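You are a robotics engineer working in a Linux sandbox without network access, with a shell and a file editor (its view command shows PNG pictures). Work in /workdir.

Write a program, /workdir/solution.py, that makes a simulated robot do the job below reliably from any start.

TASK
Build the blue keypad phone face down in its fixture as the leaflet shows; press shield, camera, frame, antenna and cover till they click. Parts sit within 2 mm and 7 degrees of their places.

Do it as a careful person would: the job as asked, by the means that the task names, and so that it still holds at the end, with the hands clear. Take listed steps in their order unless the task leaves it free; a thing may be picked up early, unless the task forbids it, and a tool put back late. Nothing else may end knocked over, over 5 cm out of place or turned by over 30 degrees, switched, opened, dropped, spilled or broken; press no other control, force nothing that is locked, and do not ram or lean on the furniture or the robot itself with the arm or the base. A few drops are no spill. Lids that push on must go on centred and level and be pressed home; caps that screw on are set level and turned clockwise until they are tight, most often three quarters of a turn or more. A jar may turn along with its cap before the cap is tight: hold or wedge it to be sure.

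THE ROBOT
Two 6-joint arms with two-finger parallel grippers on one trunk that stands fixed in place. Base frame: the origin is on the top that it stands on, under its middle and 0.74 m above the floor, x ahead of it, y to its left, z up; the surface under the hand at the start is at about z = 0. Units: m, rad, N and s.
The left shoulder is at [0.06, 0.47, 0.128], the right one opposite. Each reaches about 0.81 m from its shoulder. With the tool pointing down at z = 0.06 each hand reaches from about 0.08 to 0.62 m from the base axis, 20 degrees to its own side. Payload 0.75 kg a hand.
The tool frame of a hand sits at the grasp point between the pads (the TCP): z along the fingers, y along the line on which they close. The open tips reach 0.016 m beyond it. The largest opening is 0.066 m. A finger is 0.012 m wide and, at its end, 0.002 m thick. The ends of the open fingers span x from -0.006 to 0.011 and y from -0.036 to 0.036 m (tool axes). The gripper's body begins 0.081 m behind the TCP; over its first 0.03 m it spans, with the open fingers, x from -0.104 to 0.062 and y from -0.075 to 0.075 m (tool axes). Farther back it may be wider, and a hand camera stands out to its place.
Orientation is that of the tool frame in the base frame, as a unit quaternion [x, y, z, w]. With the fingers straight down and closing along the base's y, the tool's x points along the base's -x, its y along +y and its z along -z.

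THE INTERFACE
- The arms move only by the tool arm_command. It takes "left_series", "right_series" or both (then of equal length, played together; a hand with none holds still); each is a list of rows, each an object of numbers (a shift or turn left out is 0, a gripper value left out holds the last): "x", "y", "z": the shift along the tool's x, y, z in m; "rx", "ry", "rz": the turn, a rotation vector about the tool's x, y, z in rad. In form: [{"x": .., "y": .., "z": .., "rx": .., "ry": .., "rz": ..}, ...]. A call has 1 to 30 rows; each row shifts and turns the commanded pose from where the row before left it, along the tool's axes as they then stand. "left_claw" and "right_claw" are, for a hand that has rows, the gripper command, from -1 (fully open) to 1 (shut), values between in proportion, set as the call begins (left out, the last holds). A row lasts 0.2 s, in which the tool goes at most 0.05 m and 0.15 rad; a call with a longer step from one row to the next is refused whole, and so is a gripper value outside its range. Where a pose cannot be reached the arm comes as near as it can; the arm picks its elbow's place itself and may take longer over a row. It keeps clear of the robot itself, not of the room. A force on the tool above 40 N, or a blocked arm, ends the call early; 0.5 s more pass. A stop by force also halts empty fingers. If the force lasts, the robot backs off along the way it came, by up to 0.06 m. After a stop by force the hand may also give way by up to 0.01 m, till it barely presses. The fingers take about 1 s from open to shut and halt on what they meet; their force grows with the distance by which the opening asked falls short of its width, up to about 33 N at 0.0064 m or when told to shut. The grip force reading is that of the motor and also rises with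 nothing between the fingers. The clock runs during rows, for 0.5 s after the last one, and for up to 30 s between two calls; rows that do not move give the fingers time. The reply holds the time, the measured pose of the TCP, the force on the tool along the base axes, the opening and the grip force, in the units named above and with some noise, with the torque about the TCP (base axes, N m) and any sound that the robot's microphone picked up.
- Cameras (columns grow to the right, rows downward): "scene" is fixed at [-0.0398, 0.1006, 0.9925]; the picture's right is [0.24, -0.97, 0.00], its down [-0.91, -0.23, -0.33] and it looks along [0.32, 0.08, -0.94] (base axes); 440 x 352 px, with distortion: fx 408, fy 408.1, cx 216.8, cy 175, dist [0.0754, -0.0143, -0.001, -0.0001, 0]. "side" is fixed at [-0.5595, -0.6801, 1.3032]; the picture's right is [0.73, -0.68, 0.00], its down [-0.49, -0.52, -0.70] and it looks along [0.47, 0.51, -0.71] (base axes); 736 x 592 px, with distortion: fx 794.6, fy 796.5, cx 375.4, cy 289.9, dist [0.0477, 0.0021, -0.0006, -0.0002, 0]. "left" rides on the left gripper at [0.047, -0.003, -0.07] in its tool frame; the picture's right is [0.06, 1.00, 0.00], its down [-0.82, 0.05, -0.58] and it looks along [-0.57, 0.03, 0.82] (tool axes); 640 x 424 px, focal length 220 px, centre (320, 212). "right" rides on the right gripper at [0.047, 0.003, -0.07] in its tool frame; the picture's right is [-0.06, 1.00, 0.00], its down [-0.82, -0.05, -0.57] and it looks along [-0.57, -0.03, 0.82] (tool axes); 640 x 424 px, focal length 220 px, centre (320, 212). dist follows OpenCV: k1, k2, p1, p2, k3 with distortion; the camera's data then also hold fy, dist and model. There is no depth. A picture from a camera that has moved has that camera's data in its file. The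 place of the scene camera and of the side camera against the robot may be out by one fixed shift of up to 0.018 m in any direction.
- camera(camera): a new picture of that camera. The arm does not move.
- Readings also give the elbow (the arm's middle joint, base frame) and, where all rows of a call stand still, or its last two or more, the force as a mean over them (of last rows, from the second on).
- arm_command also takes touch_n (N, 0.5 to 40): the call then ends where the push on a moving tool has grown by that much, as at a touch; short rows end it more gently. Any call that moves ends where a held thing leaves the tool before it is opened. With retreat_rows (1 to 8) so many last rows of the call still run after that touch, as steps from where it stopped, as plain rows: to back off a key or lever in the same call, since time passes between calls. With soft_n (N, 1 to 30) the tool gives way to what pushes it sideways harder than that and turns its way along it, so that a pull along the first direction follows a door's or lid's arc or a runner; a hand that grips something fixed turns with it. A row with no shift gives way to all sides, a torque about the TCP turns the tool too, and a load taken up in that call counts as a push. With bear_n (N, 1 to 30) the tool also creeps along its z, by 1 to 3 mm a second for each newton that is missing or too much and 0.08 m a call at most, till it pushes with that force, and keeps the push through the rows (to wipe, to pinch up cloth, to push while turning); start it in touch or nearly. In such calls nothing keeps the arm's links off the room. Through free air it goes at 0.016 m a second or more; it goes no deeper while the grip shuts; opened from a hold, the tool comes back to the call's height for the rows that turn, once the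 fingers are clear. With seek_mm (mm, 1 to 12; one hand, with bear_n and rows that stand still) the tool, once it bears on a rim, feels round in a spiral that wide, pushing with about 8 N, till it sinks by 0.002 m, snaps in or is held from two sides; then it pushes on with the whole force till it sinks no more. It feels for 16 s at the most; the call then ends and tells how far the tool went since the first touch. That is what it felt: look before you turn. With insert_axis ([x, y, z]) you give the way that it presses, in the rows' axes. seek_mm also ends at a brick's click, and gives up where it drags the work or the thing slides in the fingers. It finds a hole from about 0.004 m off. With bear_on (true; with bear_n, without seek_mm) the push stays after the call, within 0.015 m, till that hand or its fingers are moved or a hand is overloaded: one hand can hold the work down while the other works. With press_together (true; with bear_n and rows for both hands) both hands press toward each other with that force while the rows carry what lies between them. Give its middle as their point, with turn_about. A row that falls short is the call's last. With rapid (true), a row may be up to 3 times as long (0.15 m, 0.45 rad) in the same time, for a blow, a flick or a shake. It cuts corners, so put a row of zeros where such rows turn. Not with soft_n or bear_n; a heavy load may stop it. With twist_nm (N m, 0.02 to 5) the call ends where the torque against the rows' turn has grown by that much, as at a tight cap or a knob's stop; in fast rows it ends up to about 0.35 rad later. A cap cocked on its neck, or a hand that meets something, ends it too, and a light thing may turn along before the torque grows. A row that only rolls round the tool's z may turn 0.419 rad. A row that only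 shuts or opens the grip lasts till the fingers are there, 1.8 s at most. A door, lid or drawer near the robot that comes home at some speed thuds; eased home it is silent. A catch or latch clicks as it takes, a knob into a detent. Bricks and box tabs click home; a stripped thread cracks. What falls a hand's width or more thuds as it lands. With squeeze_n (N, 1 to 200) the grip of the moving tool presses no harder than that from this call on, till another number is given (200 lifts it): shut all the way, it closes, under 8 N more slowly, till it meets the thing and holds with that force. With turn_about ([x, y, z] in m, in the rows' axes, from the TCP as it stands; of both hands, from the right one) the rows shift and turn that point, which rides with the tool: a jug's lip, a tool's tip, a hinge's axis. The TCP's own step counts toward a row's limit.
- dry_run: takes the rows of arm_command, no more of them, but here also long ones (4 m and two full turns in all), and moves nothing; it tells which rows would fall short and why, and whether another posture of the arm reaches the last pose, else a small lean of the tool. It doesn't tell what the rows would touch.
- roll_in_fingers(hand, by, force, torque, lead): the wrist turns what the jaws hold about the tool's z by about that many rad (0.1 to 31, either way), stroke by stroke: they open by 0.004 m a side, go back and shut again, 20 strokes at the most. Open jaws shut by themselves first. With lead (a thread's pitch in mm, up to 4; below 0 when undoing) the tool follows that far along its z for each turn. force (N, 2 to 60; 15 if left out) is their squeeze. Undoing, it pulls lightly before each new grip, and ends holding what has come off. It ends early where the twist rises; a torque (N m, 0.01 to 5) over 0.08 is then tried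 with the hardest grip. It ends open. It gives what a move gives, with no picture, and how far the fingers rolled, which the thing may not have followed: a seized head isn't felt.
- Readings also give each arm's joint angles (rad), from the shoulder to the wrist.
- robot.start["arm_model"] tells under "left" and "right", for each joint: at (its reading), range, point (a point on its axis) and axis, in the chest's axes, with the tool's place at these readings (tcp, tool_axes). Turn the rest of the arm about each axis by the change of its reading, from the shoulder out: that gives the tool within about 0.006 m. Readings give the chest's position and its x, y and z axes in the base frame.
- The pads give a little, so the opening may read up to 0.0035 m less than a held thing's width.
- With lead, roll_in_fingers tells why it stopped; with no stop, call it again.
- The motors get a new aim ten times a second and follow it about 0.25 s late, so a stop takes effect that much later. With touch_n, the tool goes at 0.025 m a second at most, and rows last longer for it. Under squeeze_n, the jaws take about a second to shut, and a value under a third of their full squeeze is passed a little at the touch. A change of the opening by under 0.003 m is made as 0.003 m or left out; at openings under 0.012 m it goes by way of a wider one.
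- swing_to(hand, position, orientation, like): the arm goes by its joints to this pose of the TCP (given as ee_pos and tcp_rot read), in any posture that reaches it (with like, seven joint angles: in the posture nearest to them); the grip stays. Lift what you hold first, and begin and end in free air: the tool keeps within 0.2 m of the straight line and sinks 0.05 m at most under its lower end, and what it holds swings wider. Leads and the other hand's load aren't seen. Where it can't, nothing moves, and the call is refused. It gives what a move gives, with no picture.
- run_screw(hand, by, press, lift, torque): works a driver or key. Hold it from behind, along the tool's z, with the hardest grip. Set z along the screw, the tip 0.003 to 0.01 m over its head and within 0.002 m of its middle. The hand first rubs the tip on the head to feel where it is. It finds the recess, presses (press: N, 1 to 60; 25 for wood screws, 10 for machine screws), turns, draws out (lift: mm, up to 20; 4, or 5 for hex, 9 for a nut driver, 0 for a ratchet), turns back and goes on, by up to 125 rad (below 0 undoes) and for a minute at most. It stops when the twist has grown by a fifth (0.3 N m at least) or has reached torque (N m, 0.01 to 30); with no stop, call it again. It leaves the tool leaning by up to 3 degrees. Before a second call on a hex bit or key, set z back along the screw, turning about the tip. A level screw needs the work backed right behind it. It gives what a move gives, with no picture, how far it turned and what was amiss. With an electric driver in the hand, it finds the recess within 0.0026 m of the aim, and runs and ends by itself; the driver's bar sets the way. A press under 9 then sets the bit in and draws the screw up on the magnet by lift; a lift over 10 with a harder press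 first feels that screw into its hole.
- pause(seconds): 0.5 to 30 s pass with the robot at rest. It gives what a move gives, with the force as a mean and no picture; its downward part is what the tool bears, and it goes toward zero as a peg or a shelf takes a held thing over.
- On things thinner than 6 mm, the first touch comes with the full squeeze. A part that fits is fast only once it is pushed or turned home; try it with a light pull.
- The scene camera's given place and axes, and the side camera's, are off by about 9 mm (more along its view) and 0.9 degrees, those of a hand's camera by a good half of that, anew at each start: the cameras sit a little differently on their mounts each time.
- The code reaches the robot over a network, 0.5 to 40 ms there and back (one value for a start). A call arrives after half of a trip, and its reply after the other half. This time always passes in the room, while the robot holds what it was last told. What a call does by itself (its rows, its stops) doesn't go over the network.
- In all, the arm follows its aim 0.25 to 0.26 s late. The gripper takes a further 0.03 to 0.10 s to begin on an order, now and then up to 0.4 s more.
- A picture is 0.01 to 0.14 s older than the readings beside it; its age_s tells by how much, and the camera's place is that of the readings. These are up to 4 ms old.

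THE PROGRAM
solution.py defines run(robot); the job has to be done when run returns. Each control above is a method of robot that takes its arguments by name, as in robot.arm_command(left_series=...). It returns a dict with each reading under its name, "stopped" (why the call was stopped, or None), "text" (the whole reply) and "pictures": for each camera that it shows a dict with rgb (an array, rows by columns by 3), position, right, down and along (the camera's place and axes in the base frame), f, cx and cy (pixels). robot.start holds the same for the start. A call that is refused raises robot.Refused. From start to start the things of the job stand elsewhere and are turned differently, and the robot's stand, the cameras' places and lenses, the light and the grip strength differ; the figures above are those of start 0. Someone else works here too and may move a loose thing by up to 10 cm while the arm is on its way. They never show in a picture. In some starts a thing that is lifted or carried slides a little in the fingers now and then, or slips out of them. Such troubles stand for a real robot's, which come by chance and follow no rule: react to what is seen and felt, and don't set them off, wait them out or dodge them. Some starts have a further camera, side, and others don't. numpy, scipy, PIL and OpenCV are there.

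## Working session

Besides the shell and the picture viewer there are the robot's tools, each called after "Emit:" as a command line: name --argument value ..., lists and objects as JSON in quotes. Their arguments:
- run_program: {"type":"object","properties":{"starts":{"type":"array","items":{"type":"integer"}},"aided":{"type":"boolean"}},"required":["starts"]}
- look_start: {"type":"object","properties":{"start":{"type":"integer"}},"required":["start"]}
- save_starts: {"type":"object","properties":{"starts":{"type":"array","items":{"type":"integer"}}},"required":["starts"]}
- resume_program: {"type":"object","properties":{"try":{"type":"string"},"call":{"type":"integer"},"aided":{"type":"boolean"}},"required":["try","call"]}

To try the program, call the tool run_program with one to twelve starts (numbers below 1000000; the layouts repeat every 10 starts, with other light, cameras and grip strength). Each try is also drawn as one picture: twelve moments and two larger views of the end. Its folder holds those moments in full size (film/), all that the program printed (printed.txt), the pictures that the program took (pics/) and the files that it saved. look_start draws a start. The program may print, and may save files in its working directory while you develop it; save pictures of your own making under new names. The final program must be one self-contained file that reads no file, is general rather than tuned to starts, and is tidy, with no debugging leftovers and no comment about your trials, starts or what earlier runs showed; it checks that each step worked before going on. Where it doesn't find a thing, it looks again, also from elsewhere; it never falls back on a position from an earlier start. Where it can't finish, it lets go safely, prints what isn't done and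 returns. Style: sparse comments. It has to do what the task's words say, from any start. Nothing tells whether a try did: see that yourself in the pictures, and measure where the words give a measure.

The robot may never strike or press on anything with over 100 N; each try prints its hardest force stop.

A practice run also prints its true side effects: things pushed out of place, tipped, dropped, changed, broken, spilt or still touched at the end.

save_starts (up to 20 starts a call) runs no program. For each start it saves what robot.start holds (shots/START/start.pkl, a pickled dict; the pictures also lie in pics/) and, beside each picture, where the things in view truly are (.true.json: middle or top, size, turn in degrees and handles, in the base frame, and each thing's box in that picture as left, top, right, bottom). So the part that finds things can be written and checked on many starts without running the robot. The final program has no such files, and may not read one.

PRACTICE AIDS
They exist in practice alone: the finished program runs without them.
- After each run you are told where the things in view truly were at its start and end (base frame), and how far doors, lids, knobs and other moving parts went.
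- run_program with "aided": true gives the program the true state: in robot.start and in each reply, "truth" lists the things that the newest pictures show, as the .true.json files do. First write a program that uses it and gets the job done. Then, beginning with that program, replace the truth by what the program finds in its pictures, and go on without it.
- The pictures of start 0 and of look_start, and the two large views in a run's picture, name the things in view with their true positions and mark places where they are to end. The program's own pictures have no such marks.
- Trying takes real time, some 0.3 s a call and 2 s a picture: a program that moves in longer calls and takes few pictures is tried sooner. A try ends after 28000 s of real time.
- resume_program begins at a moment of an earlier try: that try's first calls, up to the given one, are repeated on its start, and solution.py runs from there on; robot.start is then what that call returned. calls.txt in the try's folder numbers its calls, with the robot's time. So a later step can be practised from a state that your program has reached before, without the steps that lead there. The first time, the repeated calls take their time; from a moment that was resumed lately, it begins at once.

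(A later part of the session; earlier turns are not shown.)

Emit:
run_program --starts '[4,7,16]' --aided true

```text
start 4: the program ran to its end; ended at 99 s after 79 calls; force stops 0; side effects: none; picture: runs/006_start4/film.png
truly, at the start (base frame, m): front shell middle [0.231, 0.371, 0.018], turned -83.0 degrees; green main board middle [0.315, 0.379, 0.015], turned -87.0 degrees; display module middle [0.227, -0.057, 0.015], turned -82.0 degrees; key sheet middle [0.235, -0.149, 0.016], turned -88.0 degrees; earpiece middle [0.293, -0.037, 0.015], turned -85.0 degrees; microphone middle [0.297, -0.081, 0.015], turned -85.0 degrees; ringer speaker middle [0.353, -0.035, 0.016], turned -85.0 degrees; vibration motor middle [0.359, -0.091, 0.016], turned -85.0 degrees; torch lamp middle [0.363, -0.141, 0.016], turned -85.0 degrees; white battery middle [0.431, -0.117, 0.016], turned -82.0 degrees; shield can middle [0.302, -0.13, 0.015], turned -81.0 degrees; camera module middle [0.306, -0.178, 0.018], turned -85.0 degrees; inner frame middle [0.398, 0.387, 0.011], turned -84.0 degrees; antenna block middle [0.423, -0.029, 0.016], turned -88.0 degrees; back cover middle [0.482, 0.395, 0.011], turned -86.0 degrees; parts board middle [0.333, -0.099, 0.007], turned -85.0 degrees
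truly, at the end (base frame, m): front shell middle [0.225, 0.372, 0.018], turned -83.0 degrees; green main board middle [0.307, 0.38, 0.015], turned -86.0 degrees; display module middle [0.227, -0.057, 0.015], turned -82.0 degrees; key sheet middle [0.235, -0.149, 0.016], turned -88.0 degrees; earpiece middle [0.293, -0.037, 0.015], turned -85.0 degrees; microphone middle [0.297, -0.081, 0.015], turned -85.0 degrees; ringer speaker middle [0.353, -0.035, 0.016], turned -85.0 degrees; vibration motor middle [0.359, -0.091, 0.016], turned -85.0 degrees; torch lamp middle [0.363, -0.141, 0.016], turned -85.0 degrees; white battery middle [0.431, -0.117, 0.016], turned -82.0 degrees; shield can middle [0.302, -0.13, 0.015], turned -81.0 degrees; camera module middle [0.306, -0.178, 0.018], turned -85.0 degrees; inner frame middle [0.362, 0.407, 0.011], turned -77.0 degrees; antenna block middle [0.423, -0.029, 0.016], turned -88.0 degrees; back cover middle [0.521, 0.397, 0.009], turned -96.0 degrees; parts board middle [0.333, -0.099, 0.007], turned -85.0 degrees
6.0 [323.09 165.93  60.  ] [ 13.91   6.37 -10.1   -0.99   7.98   1.26] [-82.55  91.18 -86.18  95.96 100.37 -92.34] None [-3.7, 3.3, 0.3]
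left 48.2 [316.58 186.58  60.  ] [ 14.22   3.52 -15.2   -0.39   8.43   0.94] [-79.31 117.75 -99.12  94.45 113.82 -89.52] None [4.9, -3.4, -0.8]
left 50.2 [300.   181.96  60.  ] [ 17.7    5.44 -11.2   -0.48   8.54   1.49] [-100.74  106.19  -96.14  116.72  125.33 -112.08] None [3.0, -3.3, -1.7]
left 53.5 [300. 350. 200.] [ 27.     5.3  -17.6   -1.03   9.53   2.07] [-110.65  178.13 -108.09   79.     78.36  -84.65] None [0.6, -0.8, -2.2]
right 55.0 [ 322.67 -130.     58.  ] [-0.67 -4.2   2.6   0.13  0.36 -0.22] [ -8.1  -14.11   8.67  10.04   5.7  -11.  ] None [-3.1, -4.6, -0.4]
right 58.3 [ 302.   -116.65   58.  ] [-3.2  -1.25 -0.9  -0.05  0.2  -0.3 ] [ 4.29 -3.88  9.23 -0.04 -2.06  7.06] None [-2.4, -1.4, -0.5]
right 61.7 [ 255.67 -149.     58.  ] [ 0.63 -1.7  -1.8   0.11  0.24  0.01] [-5.92  1.52  5.69  5.99 -6.98 -9.74] None [1.6, 2.3, -0.7]
right 65.1 [ 235.   -135.65   58.  ] [-2.3  -0.85  0.9  -0.05 -0.14 -0.18] [ 6.55 -7.25  4.22 -4.07  1.3   9.91] None [-1.5, -1.1, -1.5]
right 68.5 [247.67 -57.    58.  ] [ 0.93 -4.    2.3   0.   -0.21  0.  ] [ -3.03 -13.94  12.96  -1.78  -1.77  -3.44] None [-1.1, -5.4, 0.3]
right 71.8 [227.   -43.65  58.  ] [-1.8  -0.45 -3.3  -0.62 -0.07 -0.09] [  5.5    5.59  -1.73 -10.21   2.44  11.5 ] None [-0.4, 0.8, -1.1]
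right 75.2 [317.67 -81.    58.  ] [-3.07 -1.2   1.4   0.18  0.02  0.59] [  3.72 -11.85  12.     2.3   -4.72  -4.61] None [-3.0, -4.3, -0.2]
right 78.6 [297.   -67.65  58.  ] [-3.4  -1.15 -1.8  -0.3   0.25 -0.05] [ 4.54  0.04  6.53 -2.54  0.4   5.34] None [-0.8, -0.8, -0.6]
right 82.0 [379.67 -91.    58.  ] [-5.17  0.1   1.3  -0.03  0.13  0.34] [  7.96 -10.07  10.01   2.61   3.03  -0.6 ] None [-3.8, -4.3, -0.3]
right 85.3 [359.   -77.65  58.  ] [-5.   -0.75 -1.4  -0.22  0.51 -0.18] [ 6.56 -3.87 10.26  2.27  1.16  7.16] None [-3.0, -2.9, 0.2]
right 88.7 [ 451.67 -117.     58.  ] [-5.67  1.    0.2   0.07  0.36  0.47] [ 7.23 -8.22 11.84  7.54  1.08 -4.1 ] None [-5.0, -4.9, -0.3]
right 92.1 [ 431.   -103.65   58.  ] [-5.8   0.45 -0.1  -0.13  0.58 -0.09] [ 6.58 -6.65 12.94  3.19  2.33  6.46] None [-5.3, -3.7, -0.5]
right 95.4 [443.67 -29.    58.  ] [-0.27 -3.1   0.3   0.22  0.48  0.13] [ -6.34  -8.98  16.8   12.46  -5.36 -11.09] None [-6.0, -8.7, -0.6]
right 98.8 [423.   -15.65  58.  ] [-5.    0.45 -2.2  -0.29  0.42 -0.11] [ 5.84 -1.58  9.59  0.18  0.68  7.07] None [-4.5, -4.8, -1.1]

start 7: the program ran to its end; ended at 103 s after 81 calls; force stops 0; side effects: none; picture: runs/006_start7/film.png
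truly, at the start (base frame, m): front shell middle [0.22, 0.421, 0.018], turned -89.0 degrees; green main board middle [0.304, 0.42, 0.015], turned -93.0 degrees; display module middle [0.179, -0.046, 0.015], turned -90.0 degrees; key sheet middle [0.174, -0.138, 0.016], turned -96.0 degrees; earpiece middle [0.248, -0.036, 0.015], turned -93.0 degrees; microphone middle [0.245, -0.08, 0.015], turned -93.0 degrees; ringer speaker middle [0.307, -0.043, 0.016], turned -93.0 degrees; vibration motor middle [0.304, -0.099, 0.016], turned -93.0 degrees; torch lamp middle [0.302, -0.149, 0.016], turned -93.0 degrees; white battery middle [0.373, -0.135, 0.016], turned -90.0 degrees; shield can middle [0.243, -0.13, 0.015], turned -89.0 degrees; camera module middle [0.24, -0.178, 0.018], turned -93.0 degrees; inner frame middle [0.388, 0.419, 0.011], turned -90.0 degrees; antenna block middle [0.377, -0.047, 0.016], turned -96.0 degrees; back cover middle [0.472, 0.418, 0.011], turned -92.0 degrees; parts board middle [0.278, -0.104, 0.007], turned -93.0 degrees
truly, at the end (base frame, m): front shell middle [0.22, 0.421, 0.018], turned -89.0 degrees; green main board middle [0.304, 0.42, 0.015], turned -93.0 degrees; display module middle [0.179, -0.046, 0.015], turned -90.0 degrees; key sheet middle [0.174, -0.138, 0.016], turned -96.0 degrees; earpiece middle [0.248, -0.036, 0.015], turned -93.0 degrees; microphone middle [0.245, -0.08, 0.015], turned -93.0 degrees; ringer speaker middle [0.307, -0.043, 0.016], turned -93.0 degrees; vibration motor middle [0.304, -0.099, 0.016], turned -93.0 degrees; torch lamp middle [0.302, -0.149, 0.016], turned -93.0 degrees; white battery middle [0.373, -0.135, 0.016], turned -90.0 degrees; shield can middle [0.243, -0.13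, 0.015], turned -89.0 degrees; camera module middle [0.24, -0.178, 0.018], turned -93.0 degrees; inner frame middle [0.388, 0.419, 0.011], turned -89.0 degrees; antenna block middle [0.377, -0.047, 0.016], turned -96.0 degrees; back cover middle [0.456, 0.423, 0.011], turned -77.0 degrees; parts board middle [0.278, -0.104, 0.007], turned -93.0 degrees
.09   -6.13   17.1    -3.41    3.66  -41.2 ] [ 420.45 -248.82  309.82   41.96  -35.63 -329.34] None [-0.8, 3.8, 0.0]
left 51.7 [316.58 186.58  60.  ] [-167.98  -11.28   14.2    -3.3     4.11  -41.74] [ 372.69 -196.25  226.88   78.45   52.82 -398.52] None [1.6, -3.9, -0.3]
left 53.8 [300.   181.96  60.  ] [-166.1     1.84   16.5    -2.9     4.13  -41.68] [ 322.26 -210.81  208.86  151.72  130.33 -475.08] None [1.8, -2.8, -0.1]
left 57.1 [300. 350. 200.] [-48.5  -36.5   -0.5   -3.63   5.15 -41.  ] [ 154.35  -22.87   23.91   82.     68.36 -569.65] None [-0.3, -0.1, -2.3]
right 58.6 [ 263.67 -130.     58.  ] [ 1.93  1.7   3.    0.92  0.02 -0.03] [-6.52 -4.58 -4.28  7.71 -6.02 -9.35] None [0.8, -0.6, 1.1]
right 62.0 [ 243.   -116.65   58.  ] [-2.2  -0.05 -2.9   0.03  0.1  -0.15] [ 4.48  3.32  7.45  3.07 -9.61  2.02] None [-0.2, 0.9, -0.6]
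right 65.4 [ 194.67 -138.     58.  ] [ 0.23 -1.7  -0.4   0.3  -0.33  0.49] [ -0.25  -5.48  10.72  -5.31 -12.13  -5.58] None [-0.3, -3.3, -0.4]
right 68.8 [ 174.   -124.65   58.  ] [ 0.    1.95 -1.8   0.19 -0.52 -0.4 ] [  7.49   6.41  -1.37 -15.36 -13.02  19.63] None [0.5, 2.0, -0.1]
right 72.2 [199.67 -46.    58.  ] [ 1.23 -2.   -0.5   0.32 -0.33  0.26] [ -3.05  -6.16  13.5   -3.44 -14.21  -2.39] None [-0.9, -3.4, -0.1]
right 75.5 [179.   -32.65  58.  ] [-1.6   2.25 -5.9  -0.29 -0.38 -0.21] [  9.49  16.39  -4.95 -12.84  -9.18  19.  ] None [0.3, 2.9, -1.1]
right 78.9 [265.67 -80.    58.  ] [-3.57 -0.6  -0.6   0.06 -0.33  0.58] [ 8.41 -6.85 13.69 -2.46 -9.34 -0.78] None [-1.7, -4.9, 0.1]
right 82.3 [245.   -66.65  58.  ] [-2.2   0.75 -5.3  -0.05  0.02 -0.16] [  6.49   9.12   6.75  -1.64 -14.51   7.76] None [0.7, 2.2, -1.6]
right 85.7 [324.67 -99.    58.  ] [-2.97  0.9  -0.7   0.51  0.02  0.74] [  3.15  -5.27  12.06   4.46 -14.32  -8.62] None [-3.0, -2.6, -0.8]
right 89.0 [304.   -85.65  58.  ] [-4.2   0.45 -3.4  -0.21  0.02 -0.16] [10.04  0.84  8.84 -5.22 -7.65 11.35] None [-3.4, -2.6, -0.8]
right 92.4 [ 393.67 -135.     58.  ] [-4.27  2.3  -0.7   0.51  0.24  0.74] [  5.87  -4.79  10.19  11.41  -8.19 -13.49] None [-2.7, -2.5, 0.6]
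right 95.8 [ 373.   -121.65   58.  ] [-4.7   0.55 -1.9   0.27  0.48  0.06] [ 4.39 -2.29 12.93  9.91 -7.46 -3.76] None [-3.7, -3.4, -0.2]
right 99.3 [397.67 -47.    58.  ] [-0.77 -0.8   0.    0.24  0.02 -0.09] [-0.22 -4.05  8.37  2.99 -5.32  0.57] None [-4.1, -5.4, -0.4]
right 102.6 [377.   -33.65  58.  ] [-4.9   0.85 -6.4  -0.21  0.69 -0.24] [ 6.46  7.    8.22  6.07 -5.85  5.21] None [-2.4, -2.2, -1.3]

start 16: the program ran to its end; ended at 102 s after 81 calls; force stops 0; side effects: none; picture: runs/006_start16/film.png
truly, at the start (base frame, m): front shell middle [0.219, 0.4, 0.018], turned -98.0 degrees; green main board middle [0.302, 0.385, 0.015], turned -102.0 degrees; display module middle [0.169, 0.027, 0.015], turned -108.0 degrees; key sheet middle [0.136, -0.058, 0.016], turned -114.0 degrees; earpiece middle [0.238, 0.016, 0.015], turned -111.0 degrees; microphone middle [0.221, -0.025, 0.015], turned -111.0 degrees; ringer speaker middle [0.292, -0.01, 0.016], turned -111.0 degrees; vibration motor middle [0.271, -0.062, 0.016], turned -111.0 degrees; torch lamp middle [0.253, -0.109, 0.016], turned -111.0 degrees; white battery middle [0.325, -0.117, 0.016], turned -108.0 degrees; shield can middle [0.203, -0.072, 0.015], turned -107.0 degrees; camera module middle [0.186, -0.117, 0.018], turned -111.0 degrees; inner frame middle [0.384, 0.37, 0.011], turned -99.0 degrees; antenna block middle [0.357, -0.036, 0.016], turned -114.0 degrees; back cover middle [0.467, 0.355, 0.011], turned -101.0 degrees; brown mailer left back ear middle [0.394, -0.43, 0.002], turned to 0.0 degrees (shut 90.0, open 0.0)
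truly, at the end (base frame, m): front shell middle [0.214, 0.395, 0.018], turned -101.0 degrees; green main board middle [0.29, 0.377, 0.015], turned -102.0 degrees; display module middle [0.169, 0.027, 0.015], turned -108.0 degrees; key sheet middle [0.136, -0.058, 0.016], turned -114.0 degrees; earpiece middle [0.238, 0.016, 0.015], turned -111.0 degrees; microphone middle [0.221, -0.025, 0.015], turned -111.0 degrees; ringer speaker middle [0.292, -0.01, 0.016], turned -111.0 degrees; vibration motor middle [0.271, -0.062, 0.016], turned -111.0 degrees; torch lamp middle [0.253, -0.109, 0.016], turned -111.0 degrees; white battery middle [0.325, -0.117, 0.016], turned -108.0 degrees; shield can middle [0.203, -0.072, 0.015], turned -107.0 degrees; camera module middle [0.186, -0.117, 0.018], turned -111.0 degrees; inner frame middle [0.375, 0.349, 0.011], turned -51.0 degrees; antenna block middle [0.357, -0.036, 0.016], turned -114.0 degrees; back cover middle [0.5, 0.328, 0.009], turned -101.0 degrees; parts board middle [0.245, -0.058, 0.007], turned -111.0 degrees
truly, parts that move: brown mailer left back ear turns from 90 (shut) to 0 (open) degrees: 0 at the start, 0 to 0 on the way, 0 at the end
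1.03] [ -62.55  126.18 -107.18   69.96  117.37  -64.34] None [-3.6, 3.0, -0.8]
left 51.8 [316.58 186.58  60.  ] [ 12.12   1.32 -25.4    1.89   9.1    0.24] [ -62.31  154.75 -120.12   68.45  125.82  -69.52] None [4.1, -3.9, -1.5]
left 53.9 [300.   181.96  60.  ] [ 14.4    3.34 -21.8    1.88   9.07   1.18] [ -79.74  138.19 -108.14   85.72  130.33  -78.08] None [4.6, -2.5, -1.9]
left 57.2 [300. 350. 200.] [ 29.1   -3.2  -21.1    1.49   9.87   1.49] [ -63.65  213.13 -135.09   45.     89.36  -44.65] None [-0.4, -0.3, -2.0]
right 58.6 [223.67 -72.    58.  ] [ 3.53 -6.6  -1.2  -1.39 -0.44  0.11] [ -6.38   0.86   5.33 -13.68  15.39  -3.52] None [-1.5, -4.5, 0.9]
right 61.9 [203.   -58.65  58.  ] [ 1.4  -3.25 -9.8  -1.43 -0.56 -0.07] [  3.63  21.24   2.56 -26.9   -1.93  16.83] None [0.2, 3.1, -0.6]
right 65.4 [156.67 -58.    58.  ] [ 6.63 -6.1  -6.9  -1.03 -1.02 -0.09] [ -7.45   6.91  16.4  -22.86  -7.96   5.04] None [0.1, -4.9, 0.4]
right 68.7 [136.   -44.65  58.  ] [  1.9   -1.75 -11.1   -1.76  -0.89  -0.04] [  4.86  28.38  -6.6  -32.4    4.02  24.61] None [0.4, 5.2, -0.2]
right 72.1 [189.67  27.    58.  ] [ 1.33 -5.1  -8.   -1.33 -0.91  0.69] [  2.06   6.81  17.42 -20.15  -4.72  -4.09] None [-0.8, -6.6, 0.7]
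right 75.4 [169.    40.35  58.  ] [  0.4   -4.15 -16.1   -2.33  -0.81  -0.03] [  6.52  28.88  -0.25 -29.86   6.44  17.59] None [0.3, 0.6, -1.5]
right 78.8 [241.67 -25.    58.  ] [ 1.13 -4.6  -6.1  -1.33 -0.67  0.69] [  3.24   7.57  10.16 -19.23   1.48  -3.79] None [-2.4, -6.0, -0.5]
right 82.2 [221.   -11.65  58.  ] [  0.6   -1.55 -12.5   -1.59  -0.42   0.11] [  5.17  28.7   -4.92 -23.76  -1.05  14.75] None [-0.3, 3.0, -1.4]
right 85.6 [291.67 -62.    58.  ] [-1.47 -2.   -4.9  -1.09 -0.44  0.59] [  6.02   8.92   4.46 -16.05   2.93   1.95] None [-2.7, -4.6, 0.4]
right 88.9 [271.   -48.65  58.  ] [ 0.2  -1.75 -9.5  -1.36 -0.47 -0.14] [  5.86  19.07   0.66 -27.7   -3.74  20.29] None [0.3, 1.5, -1.9]
right 92.3 [ 345.67 -117.     58.  ] [-2.17 -2.3  -2.6  -0.85 -0.44  0.5 ] [  7.29  -0.3   10.98 -16.11  -1.71   6.56] None [-3.2, -4.7, 0.1]
right 95.6 [ 325.   -103.65   58.  ] [-2.5  -2.75 -7.4  -1.43 -0.06 -0.17] [  9.13   9.19   8.59 -23.57  -3.08  20.98] None [-2.4, -3.5, -0.4]
right 99.0 [377.67 -36.    58.  ] [ 3.13 -5.2  -5.5  -1.03 -0.33 -0.09] [ -4.98   8.35   7.35 -15.38  -0.23  -0.07] None [-4.0, -6.5, -1.3]
right 102.3 [357.   -22.65  58.  ] [ -3.1   -2.75 -12.3   -1.93   0.09  -0.07] [  8.11  19.71   3.97 -22.97   2.47  18.39] None [-1.7, -1.6, -1.0]
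```

```bash
cd /workdir; ls -la --time-style=full-iso runs/00[678]*/*.*; grep -h skip runs/00[678]*/printed.txt
```

```text
-rw-r--r-- 1 agent agent     1566 1970-01-01 00:00:00.000000000 +0000 runs/006_start16/calls.txt
-rw-r--r-- 1 agent agent  1234241 1970-01-01 00:00:00.000000000 +0000 runs/006_start16/film.png
-rw-r--r-- 1 agent agent 32026305 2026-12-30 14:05:57.503116488 +0000 runs/006_start16/log.pkl
-rw-r--r-- 1 agent agent     6181 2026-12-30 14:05:57.127793860 +0000 runs/006_start16/printed.txt
-rw-r--r-- 1 agent agent     4457 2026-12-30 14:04:06.624031287 +0000 runs/006_start16/solution.py
-rw-r--r-- 1 agent agent     1527 1970-01-01 00:00:00.000000000 +0000 runs/006_start4/calls.txt
-rw-r--r-- 1 agent agent  1207050 1970-01-01 00:00:00.000000000 +0000 runs/006_start4/film.png
-rw-r--r-- 1 agent agent 31208819 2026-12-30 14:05:59.691116568 +0000 runs/006_start4/log.pkl
-rw-r--r-- 1 agent agent     5950 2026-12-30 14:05:59.335116555 +0000 runs/006_start4/printed.txt
-rw-r--r-- 1 agent agent     4457 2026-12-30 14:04:06.529569622 +0000 runs/006_start4/solution.py
-rw-r--r-- 1 agent agent     1568 1970-01-01 00:00:00.000000000 +0000 runs/006_start7/calls.txt
-rw-r--r-- 1 agent agent  1217364 1970-01-01 00:00:00.000000000 +0000 runs/006_start7/film.png
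-rw-r--r-- 1 agent agent 32026560 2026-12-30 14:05:50.767116242 +0000 runs/006_start7/log.pkl
-rw-r--r-- 1 agent agent     6131 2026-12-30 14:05:50.347426704 +0000 runs/006_start7/printed.txt
-rw-r--r-- 1 agent agent     4457 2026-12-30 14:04:06.786679177 +0000 runs/006_start7/solution.py
skip front shell 157.0 -12
```

```bash
cd /workdir; head -22 runs/006_start7/printed.txt | tr -s ' '; echo; head -14 runs/006_start4/printed.txt | tr -s ' '
```

```text
left 2.0 [247.07 421.47 58. ] [ 4.03 -3.77 4.9 -0.23 -0.46 0.03] [ 10.19 0.24 -20.12 3. 13.3 7.73] None [-0.1, 0.0, 1.3]
left 3.5 [222.07 421.04 58. ] [ 2.73 3.66 -2.4 -0.01 5.88 2.53] [-111.84 93.46 -58.11 117.59 27.38 -143.92] stopped in row 4 (left hand): the arm was blocked (upper arm on something outside); the commanded pose is now the measured one [1.3, 2.3, -2.5]
left 4.9 [331.04 418.58 58. ] [ 1.16 3.02 -10.3 -0.32 5.4 1.28] [-26.48 83.51 -53.15 24. 63.05 -18.12] None [-2.8, -0.7, -0.8]
left 6.3 [306.07 419.89 58. ] [ 6.13 3.21 -7. -0.49 5.9 1.68] [-48.25 90.67 -74.84 100.63 77.78 -99.98] None [3.7, -0.2, -1.4]
left 7.7 [415.08 419. 58. ] [ 1.22 5.2 -17.7 -0.23 5.73 1.6 ] [-25.66 90.02 -59.55 21. 66.94 -8.66] None [-3.0, 1.1, 0.2]
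left 9.0 [390.07 419. 58. ] [ 6.43 6.1 -17.9 -0.33 6.58 2.04] [-36.69 103.24 -81.7 81.63 86.34 -70.45] None [3.2, -0.8, -0.9]
left 10.4 [499.06 417.06 58. ] [ 1.34 6.04 -25.6 -0.48 5.51 1.77] [-22.01 98.87 -65.95 19. 62.49 -1.1 ] None [-6.2, 0.0, 4.6]
left 11.8 [474.07 417.93 58. ] [ 9.63 4.97 -19.5 -0.73 5.09 1.46] [-25.91 95.12 -84.29 55.74 75.35 -43.27] None [5.8, -1.9, 5.0]
left 15.2 [391.62 439.53 58. ] [ 6.08 3.17 -14.7 -0.22 5.2 0.72] [ -8.09 96.02 -72.1 -10.65 60.34 27.75] None [2.2, 0.2, 0.8]
left 17.9 [366.29 431.53 58. ] [ 6.01 3.67 -14.7 -0.55 6.14 1.56] [-21.41 106.91 -75.26 11.15 75.52 6.9 ] None [4.1, 0.3, -1.4]
left 20.8 [389.75 428.9 58. ] [ 2.35 6.9 -15.6 -0.64 5.69 2.51] [-40.4 89.35 -61.77 44. 62.35 -30.63] None [-4.4, 1.9, 0.5]
left 22.3 [308.69 440.31 58. ] [ 6.61 0.59 -8.4 -0.05 5.74 1.59] [ 2.25 101.33 -72.6 -13.25 62.27 51.32] None [4.2, -0.9, -1.5]
left 25.2 [282.98 433.65 58. ] [ 6.42 2.15 -5.4 -0.49 5.5 1.48] [-21.87 97.94 -68.43 9.79 65.73 5.3 ] None [4.0, 0.3, -0.2]
left 28.0 [306.26 429.79 58. ] [ 2.64 3.61 -7. -0.58 5.41 2.46] [-43.89 80.38 -58.92 51.92 59.99 -44.93] None [-3.0, 0.8, -0.2]
left 29.4 [223.26 441.59 58. ] [ 7.74 1.11 1.9 -0.02 5.01 1.55] [ 7.37 91.24 -72.53 -17.26 57.71 59.02] None [3.2, -0.2, -0.8]
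left 30.9 [198.08 433.15 58. ] [ 23.42 4.75 3.3 -4.19 3.58 -41.02] [ -258.84 292.86 -158.51 193.01 111.73 -1070.92] None [2.9, 1.2, 0.7]
left 33.7 [221.57 430.93 58. ] [ 12.43 -8.53 0. -4.31 4.44 -40.17] [ -86.02 15.36 -22.69 102.41 -55.93 -844.79] None [-0.6, -0.2, 0.1]
right 35.6 [ 250. -200. 200.] [-1. 2.2 -3.5 0.34 -0.11 -0.34] [ 4.41 1.78 6.97 2. -16.35 9.41] None [1.8, 3.4, 1.7]
left 37.3 [300. 250. 100.] [-119.6 -10.1 11. -3.22 4.11 -40.5 ] [ 279.05 -212.19 191.18 96. 43.42 -468.35] None [-2.1, 2.9, -1.0]
left 39.2 [318.3 170. 80. ] [-176.3 -1. 17.2 -3.04 4.1 -40.62] [ 390.06 -273.83 297.42 98. -18.18 -363.94] None [-0.8, 4.2, -1.2]
left 40.6 [308.55 170. 50. ] [-175.45 -1.3 17.3 -3.02 4.3 -40.47] [ 397.87 -334.2 323.29 192.97 -151.05 -405.99] None [0.5, -3.6, -1.3]
left 42.9 [311.45 158.55 60. ] [-187.25 3.05 18. -3.04 3.67 -41.08] [ 422.41 -281.15 317.65 94. -41.1 -343.19] None [-2.4, 4.7, -0.8]

left 1.8 [257.87 374.3 58. ] [ 2.13 -3.6 4.8 -0.67 -0.39 0.11] [ 3.52 -6.78 -14.06 9. 10.24 -0.65] None [-0.1, -1.7, 0.9]
left 3.3 [233.05 371.25 58. ] [ 7.95 3.75 -2.2 -1.21 8.07 2.61] [-184.64 68.79 -78.63 221.71 10.15 -292.56] stopped in row 4 (left hand): the arm was blocked (upper arm on something outside); the commanded pose is now the measured one [-0.1, 0.7, -1.9]
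left 4.6 [342.04 380.42 58. ] [ 3.96 3.78 -16.4 -1.36 7.99 1.82] [-56.55 121.17 -79.66 70. 89.89 -62.91] None [-3.6, 0.1, 0.8]
left 6.0 [317.07 379.11 58. ] [ 9.33 3.09 -13. -1.48 8.73 2.13] [-101.07 115. -98.73 239.75 69.06 -254.21] None [3.1, -0.9, -1.4]
left 7.6 [424.93 389.83 58. ] [ 2.47 5.27 -28.8 -1.37 8.54 2.04] [-41.25 138.7 -90.09 58. 93.79 -36.97] None [-4.4, -0.1, 1.0]
left 9.0 [400.06 387.22 58. ] [ 8.64 6.38 -24.8 -1.6 8.65 2.35] [ -67.48 128.53 -102.08 195.33 88.06 -186.38] None [3.9, 0.0, -0.1]
left 10.3 [509.01 396.89 58. ] [ 0.29 2.71 -27.3 -1.53 7.75 1.52] [-27.41 119.29 -97.83 49. 106.94 -18.22] None [-13.2, 0.2, 19.8]
left 11.7 [484.06 395.14 58. ] [ 15.94 5.76 -23.5 -2.65 6.34 2.17] [ -51.24 121.13 -122.06 152.46 91.44 -125.59] None [5.5, -0.9, 10.3]
left 15.1 [399.45 407.8 58. ] [ 11.55 2.2 -22.3 -1.77 7.31 1.24] [ -26.02 146.34 -109.27 22.32 92.59 5.93] None [5.4, -1.9, 4.4]
left 17.9 [375.1 397.19 58. ] [ 6.6 5.91 -23.4 -1.56 8.73 1.77] [-56.07 142.07 -93.1 72.13 100.83 -62.93] None [4.4, 0.1, -1.4]
left 20.7 [398.7 397.03 58. ] [ 4.8 9.97 -22. -1.51 8.02 3.31] [-66.59 121.59 -88.36 76.82 83.95 -62.67] None [-5.0, 3.4, 3.7]
left 22.1 [317.54 399.69 58. ] [ 7.76 1.61 -14.6 -0.89 8.47 1.79] [-26.92 142.87 -96.06 10.24 97.12 24.95] None [4.9, -1.3, -0.2]
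left 24.9 [292.67 390.38 58. ] [ 8.73 2.02 -9.4 -1.27 8.22 1.85] [-69.13 132.67 -96.43 81.02 101.97 -78.53] None [4.2, -0.8, -0.9]
left 27.6 [316.22 388.98 58. ] [ 5.58 4.62 -12.4 -1.46 7.88 2.78] [-76.58 111.82 -82.47 91.95 78.75 -95.55] None [-4.2, 0.9, -0.3]
```

View /workdir/runs/006_start7/film.png

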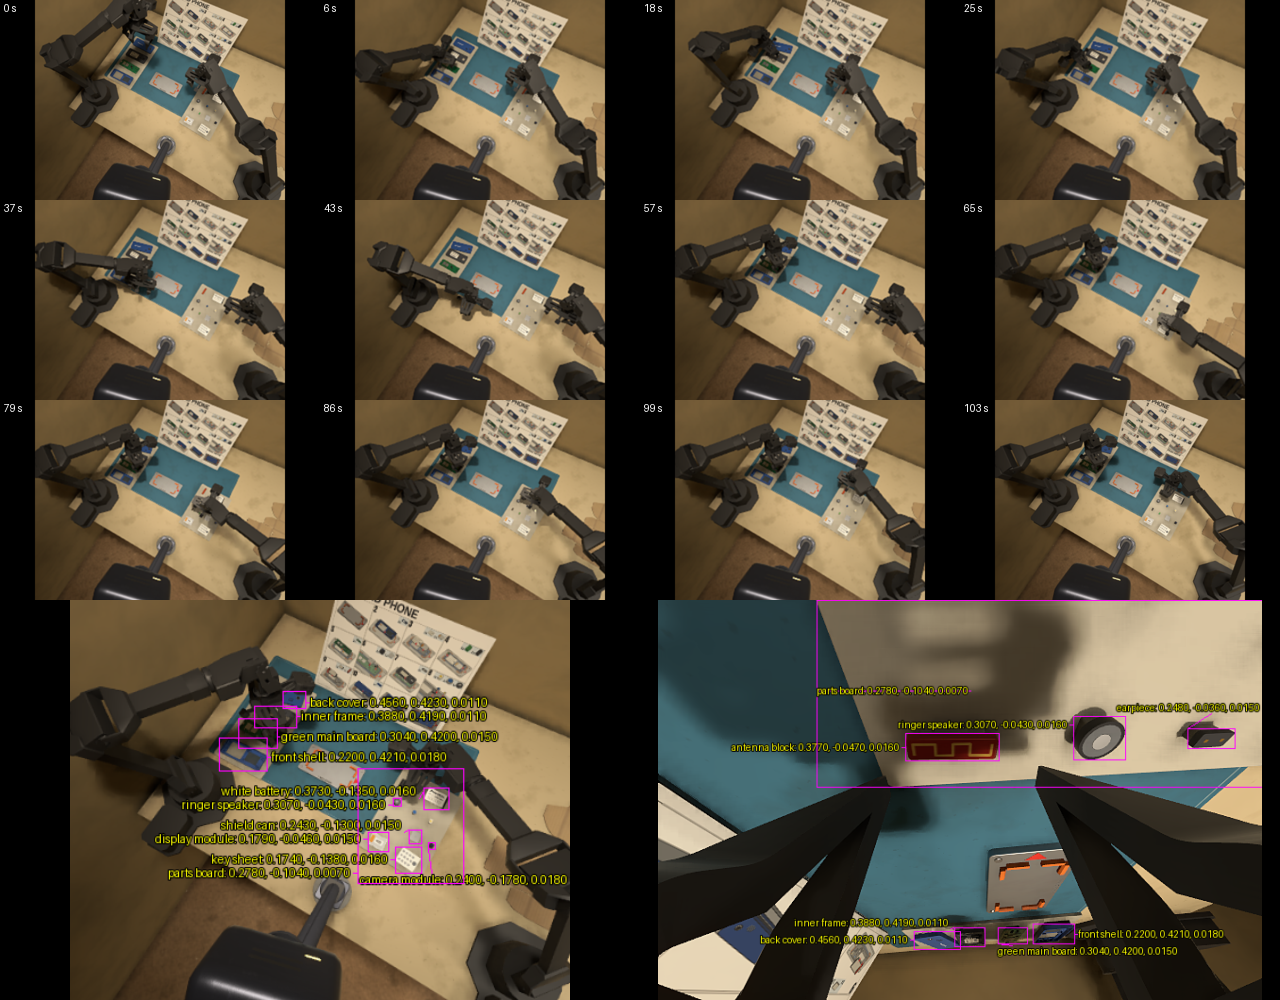

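```bash
cd /workdir; ls; cat kin.py; cat dev.py; cat tools.py; cat geo.py; cat mont.py
```

```text
dev.py
e1.py
e2.py
e3.py
e4.py
geo.py
kin.py
mont.py
pics
runs
shots
solution.py
start0
tools.py
v
vis.py
import numpy as np
from scipy.spatial.transform import Rotation as Rot
SH={'left':np.array([.06,.47,.1282]),'right':np.array([.06,-.47,.1282])}
L3=.1997
def rx(a): c,s=np.cos(a),np.sin(a);return np.array([[1,0,0],[0,c,-s],[0,s,c]])
def ry(a): c,s=np.cos(a),np.sin(a);return np.array([[c,0,s],[0,1,0],[-s,0,c]])
def rz(a): c,s=np.cos(a),np.sin(a);return np.array([[c,-s,0],[s,c,0],[0,0,1]])
def fk(h,q):
    s=-1 if h=='left' else 1
    R=rz(s*q[0])@ry(q[1]);p=SH[h]+R@[.06,0,.3]
    R=R@ry(q[2]);p=p+R@[0,0,.3]
    R=R@rz(s*q[3])@ry(q[4])@rz(s*q[5]);p=p+R@[0,0,L3]
    T=np.eye(4);T[:3,:3]=R;T[:3,3]=p;return T
def ik(h,T):
    s=-1 if h=='left' else 1
    w=T[:3,3]-L3*T[:3,2]-SH[h];a=np.arctan2(w[1],w[0]);r=np.hypot(w[0],w[1]);d=np.hypot(r,w[2])
    l1=np.hypot(.3,.06);off=np.arctan2(.06,.3)
    c=(d*d-l1*l1-.09)/(.6*l1)
    if c>1: return None
    b=np.arccos(c);u=np.arctan2(r,w[2])-np.arctan2(.3*np.sin(b),l1+.3*np.cos(b))
    q1,q2=u-off,b+off
    M=(rz(a)@ry(q1+q2)).T@T[:3,:3]
    return np.array([s*a,q1,q2,s*np.arctan2(M[1,2],M[0,2]),np.arccos(M[2,2]),s*np.arctan2(M[2,1],-M[2,0])])
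def pose(r,h):
    T=np.eye(4);T[:3,:3]=Rot.from_quat(r[h+'_tcp_rot']).as_matrix();T[:3,3]=r[h+'_ee_pos'];return T
def joints(r,h): return np.delete(r[h+'_joint angles'],2)
def tool(p,yaw=0,pitch=0,roll=0):
    T=np.eye(4);T[:3,3]=p
    T[:3,:3]=rz(np.radians(yaw))@ry(-np.radians(pitch))@rx(np.radians(roll))@np.diag([-1,1,-1]);return T
def rows(A,B,lin=.04,ang=.12,n=1):
    rv=Rot.from_matrix(A[:3,:3].T@B[:3,:3]).as_rotvec();d=B[:3,3]-A[:3,3]
    n=int(max(n,np.ceil(np.linalg.norm(d)/lin),np.ceil(np.linalg.norm(rv)/ang)))
    out=[];R=A[:3,:3]
    for i in range(n):
        s=R.T@d/n
        out.append(dict(x=s[0],y=s[1],z=s[2],rx=rv[0]/n,ry=rv[1]/n,rz=rv[2]/n))
        R=R@Rot.from_rotvec(rv/n).as_matrix()
    return out
def diff(A,B):
    return np.r_[(A[:3,3]-B[:3,3])*1000,np.degrees(Rot.from_matrix(A[:3,:3]@B[:3,:3].T).as_rotvec())]
import pickle
np.set_printoptions(precision=2,suppress=True,linewidth=200)
class Dev:
    def __init__(s,robot):
        s.robot=robot;s.cmd={h:pose(robot.start,h) for h in('left','right')};s.log=[];s.r=robot.start
        s.truth={t['name']:t for t in robot.start.get('truth',[])}
    def go(s,h,T,lin=.04,n=1,quiet=False,**k):
        q=ik(h,T)
        if q is None or q[2]<.3: print('unreachable',h,T[:3,3]);return None
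        R=rows(s.cmd[h],T,lin=lin,n=n)
        for i in range(0,len(R),30): r=s.robot.arm_command(**{h+'_series':R[i:i+30]},**k)
        s.cmd[h]=T;s.r=r
        if not quiet: print(h,r['time'],T[:3,3]*1000,diff(pose(r,h),T),(joints(r,h)-q)*1000,r['stopped'],r[h+'_force'])
        return r
    def shot(s,h,tag):
        r=s.robot.camera(camera=h);s.log.append(dict(tag=tag,hand=h,pic=r['pictures'][h],r={k:v for k,v in s.r.items() if k!='pictures'},truth=r.get('truth'),cmd=dict(s.cmd)))
    def save(s): pickle.dump(s.log,open('log.pkl','wb'))
from vis import *
from mont import mont
import pickle
np.set_printoptions(precision=2,suppress=True,linewidth=200)
def load(run): 
    import glob
    return pickle.load(open(glob.glob(f'/workdir/runs/{run}*/log.pkl')[0],'rb'))
def truth(l,n):
    t=[t for t in l['truth'] if t['name']==n][0]
    return frame(np.r_[t['centre'][:2],t['foot_top_z'][0]]*1000,t['yaw'])
def ortho(pic,T,z,w,h,s,c=(0,0),img=None):
    x,y=np.meshgrid((np.arange(int(w*s))+.5)/s-w/2+c[0],h/2-(np.arange(int(h*s))+.5)/s+c[1])
    g=np.float32(pic.project(moved(T,np.stack([x,y,np.full_like(x,z)],-1))))
    return cv2.remap(pic.rgb if img is None else img,g[...,0],g[...,1],cv2.INTER_CUBIC)
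def u8(a,gamma=1): return np.uint8(255*(np.clip(a,0,255)/255)**gamma)
def grid(im,w,h,s,c=(0,0),step=10):
    im=np.ascontiguousarray(im)
    for x in np.arange(-200,201,step):
        u=int(round((x-c[0]+w/2)*s))
        if 0<=u<im.shape[1]:
            cv2.putText(im,str(x),(u+2,12),0,.4,(255,255,0),1)
            for y in np.arange(-200,201,step):
                v=int(round((h/2-y+c[1])*s));cv2.drawMarker(im,(u,v),(255,0,255),0,7)
    for y in np.arange(-200,201,step):
        v=int(round((h/2-y+c[1])*s));cv2.putText(im,str(y),(2,v-2),0,.4,(255,255,0),1)
    return im
def overlay(pic,bodies,s=3,box=None,gamma=.7,res=None):
    im=cv2.resize(u8(pic.rgb,gamma),None,fx=s,fy=s,interpolation=cv2.INTER_CUBIC)
    big=Picture.__new__(Picture);big.__dict__=dict(pic.__dict__);big.f=pic.f*s;big.centre=(pic.centre+.5)*s-.5;big.size=pic.size*s
    col,own,c,_=render(big,bodies,1)
    e=(np.abs(col[1:,1:]-col[:-1,1:]).sum(2)+np.abs(col[1:,1:]-col[1:,:-1]).sum(2))>12
    v,u=np.nonzero(e);v=v+c[1];u=u+c[0];k=(pic.hidden[v//s,u//s]==0)&((u+v)%2==0)
    im[v[k],u[k]]=(255,0,255)
    if res:
        for p,a in zip(res['pixels'],res['agree']): cv2.circle(im,tuple(np.int32((p+.5)*s)),1,(0,255,0) if a>.5 else (255,0,0),-1)
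    if box=='auto': return im[c[1]:c[1]+own.shape[0],c[0]:c[0]+own.shape[1]]
    if box: return im[box[1]*s:box[3]*s,box[0]*s:box[2]*s]
    return im
import numpy as np, cv2, pickle, json, glob
def ray(p,uv):
    uv=np.array(uv,float).reshape(-1,2)
    K=np.array([[p['f'],0,p['cx']],[0,p.get('fy',p['f']),p['cy']],[0,0,1]])
    n=cv2.undistortPoints(uv[:,None],K,np.array(p.get('dist',[0]*5),float))[:,0]
    return n[:,:1]*np.array(p['right'])+n[:,1:]*np.array(p['down'])+np.array(p['along'])
def hit(p,uv,z):
    d=ray(p,uv);o=np.array(p['position'])
    return o+d*((z-o[2])/d[:,2:])
def tri(pa,a,pb,b):
    A=np.zeros((3,3));B=np.zeros(3)
    for p,u in((pa,a),(pb,b)):
        d=ray(p,u)[0];d/=np.linalg.norm(d);M=np.eye(3)-np.outer(d,d);A+=M;B+=M@np.array(p['position'])
    return np.linalg.solve(A,B)
def start(s): return pickle.load(open(f'/workdir/shots/{s}/start.pkl','rb'))
import numpy as np,cv2
def mont(ims,n,name,s=1):
    ims=[cv2.resize(np.ascontiguousarray(i),None,fx=s,fy=s,interpolation=cv2.INTER_CUBIC) if s!=1 else i for i in ims]
    H=max(i.shape[0] for i in ims);W=max(i.shape[1] for i in ims)
    out=np.zeros((H*((len(ims)+n-1)//n),W*n,3),np.uint8)
    for k,i in enumerate(ims):
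        if i.ndim==2:i=i[...,None]
        out[k//n*H:k//n*H+i.shape[0],k%n*W:k%n*W+i.shape[1]]=i
    cv2.imwrite('/workdir/v/'+name+'.png',out[:,:,::-1])
```

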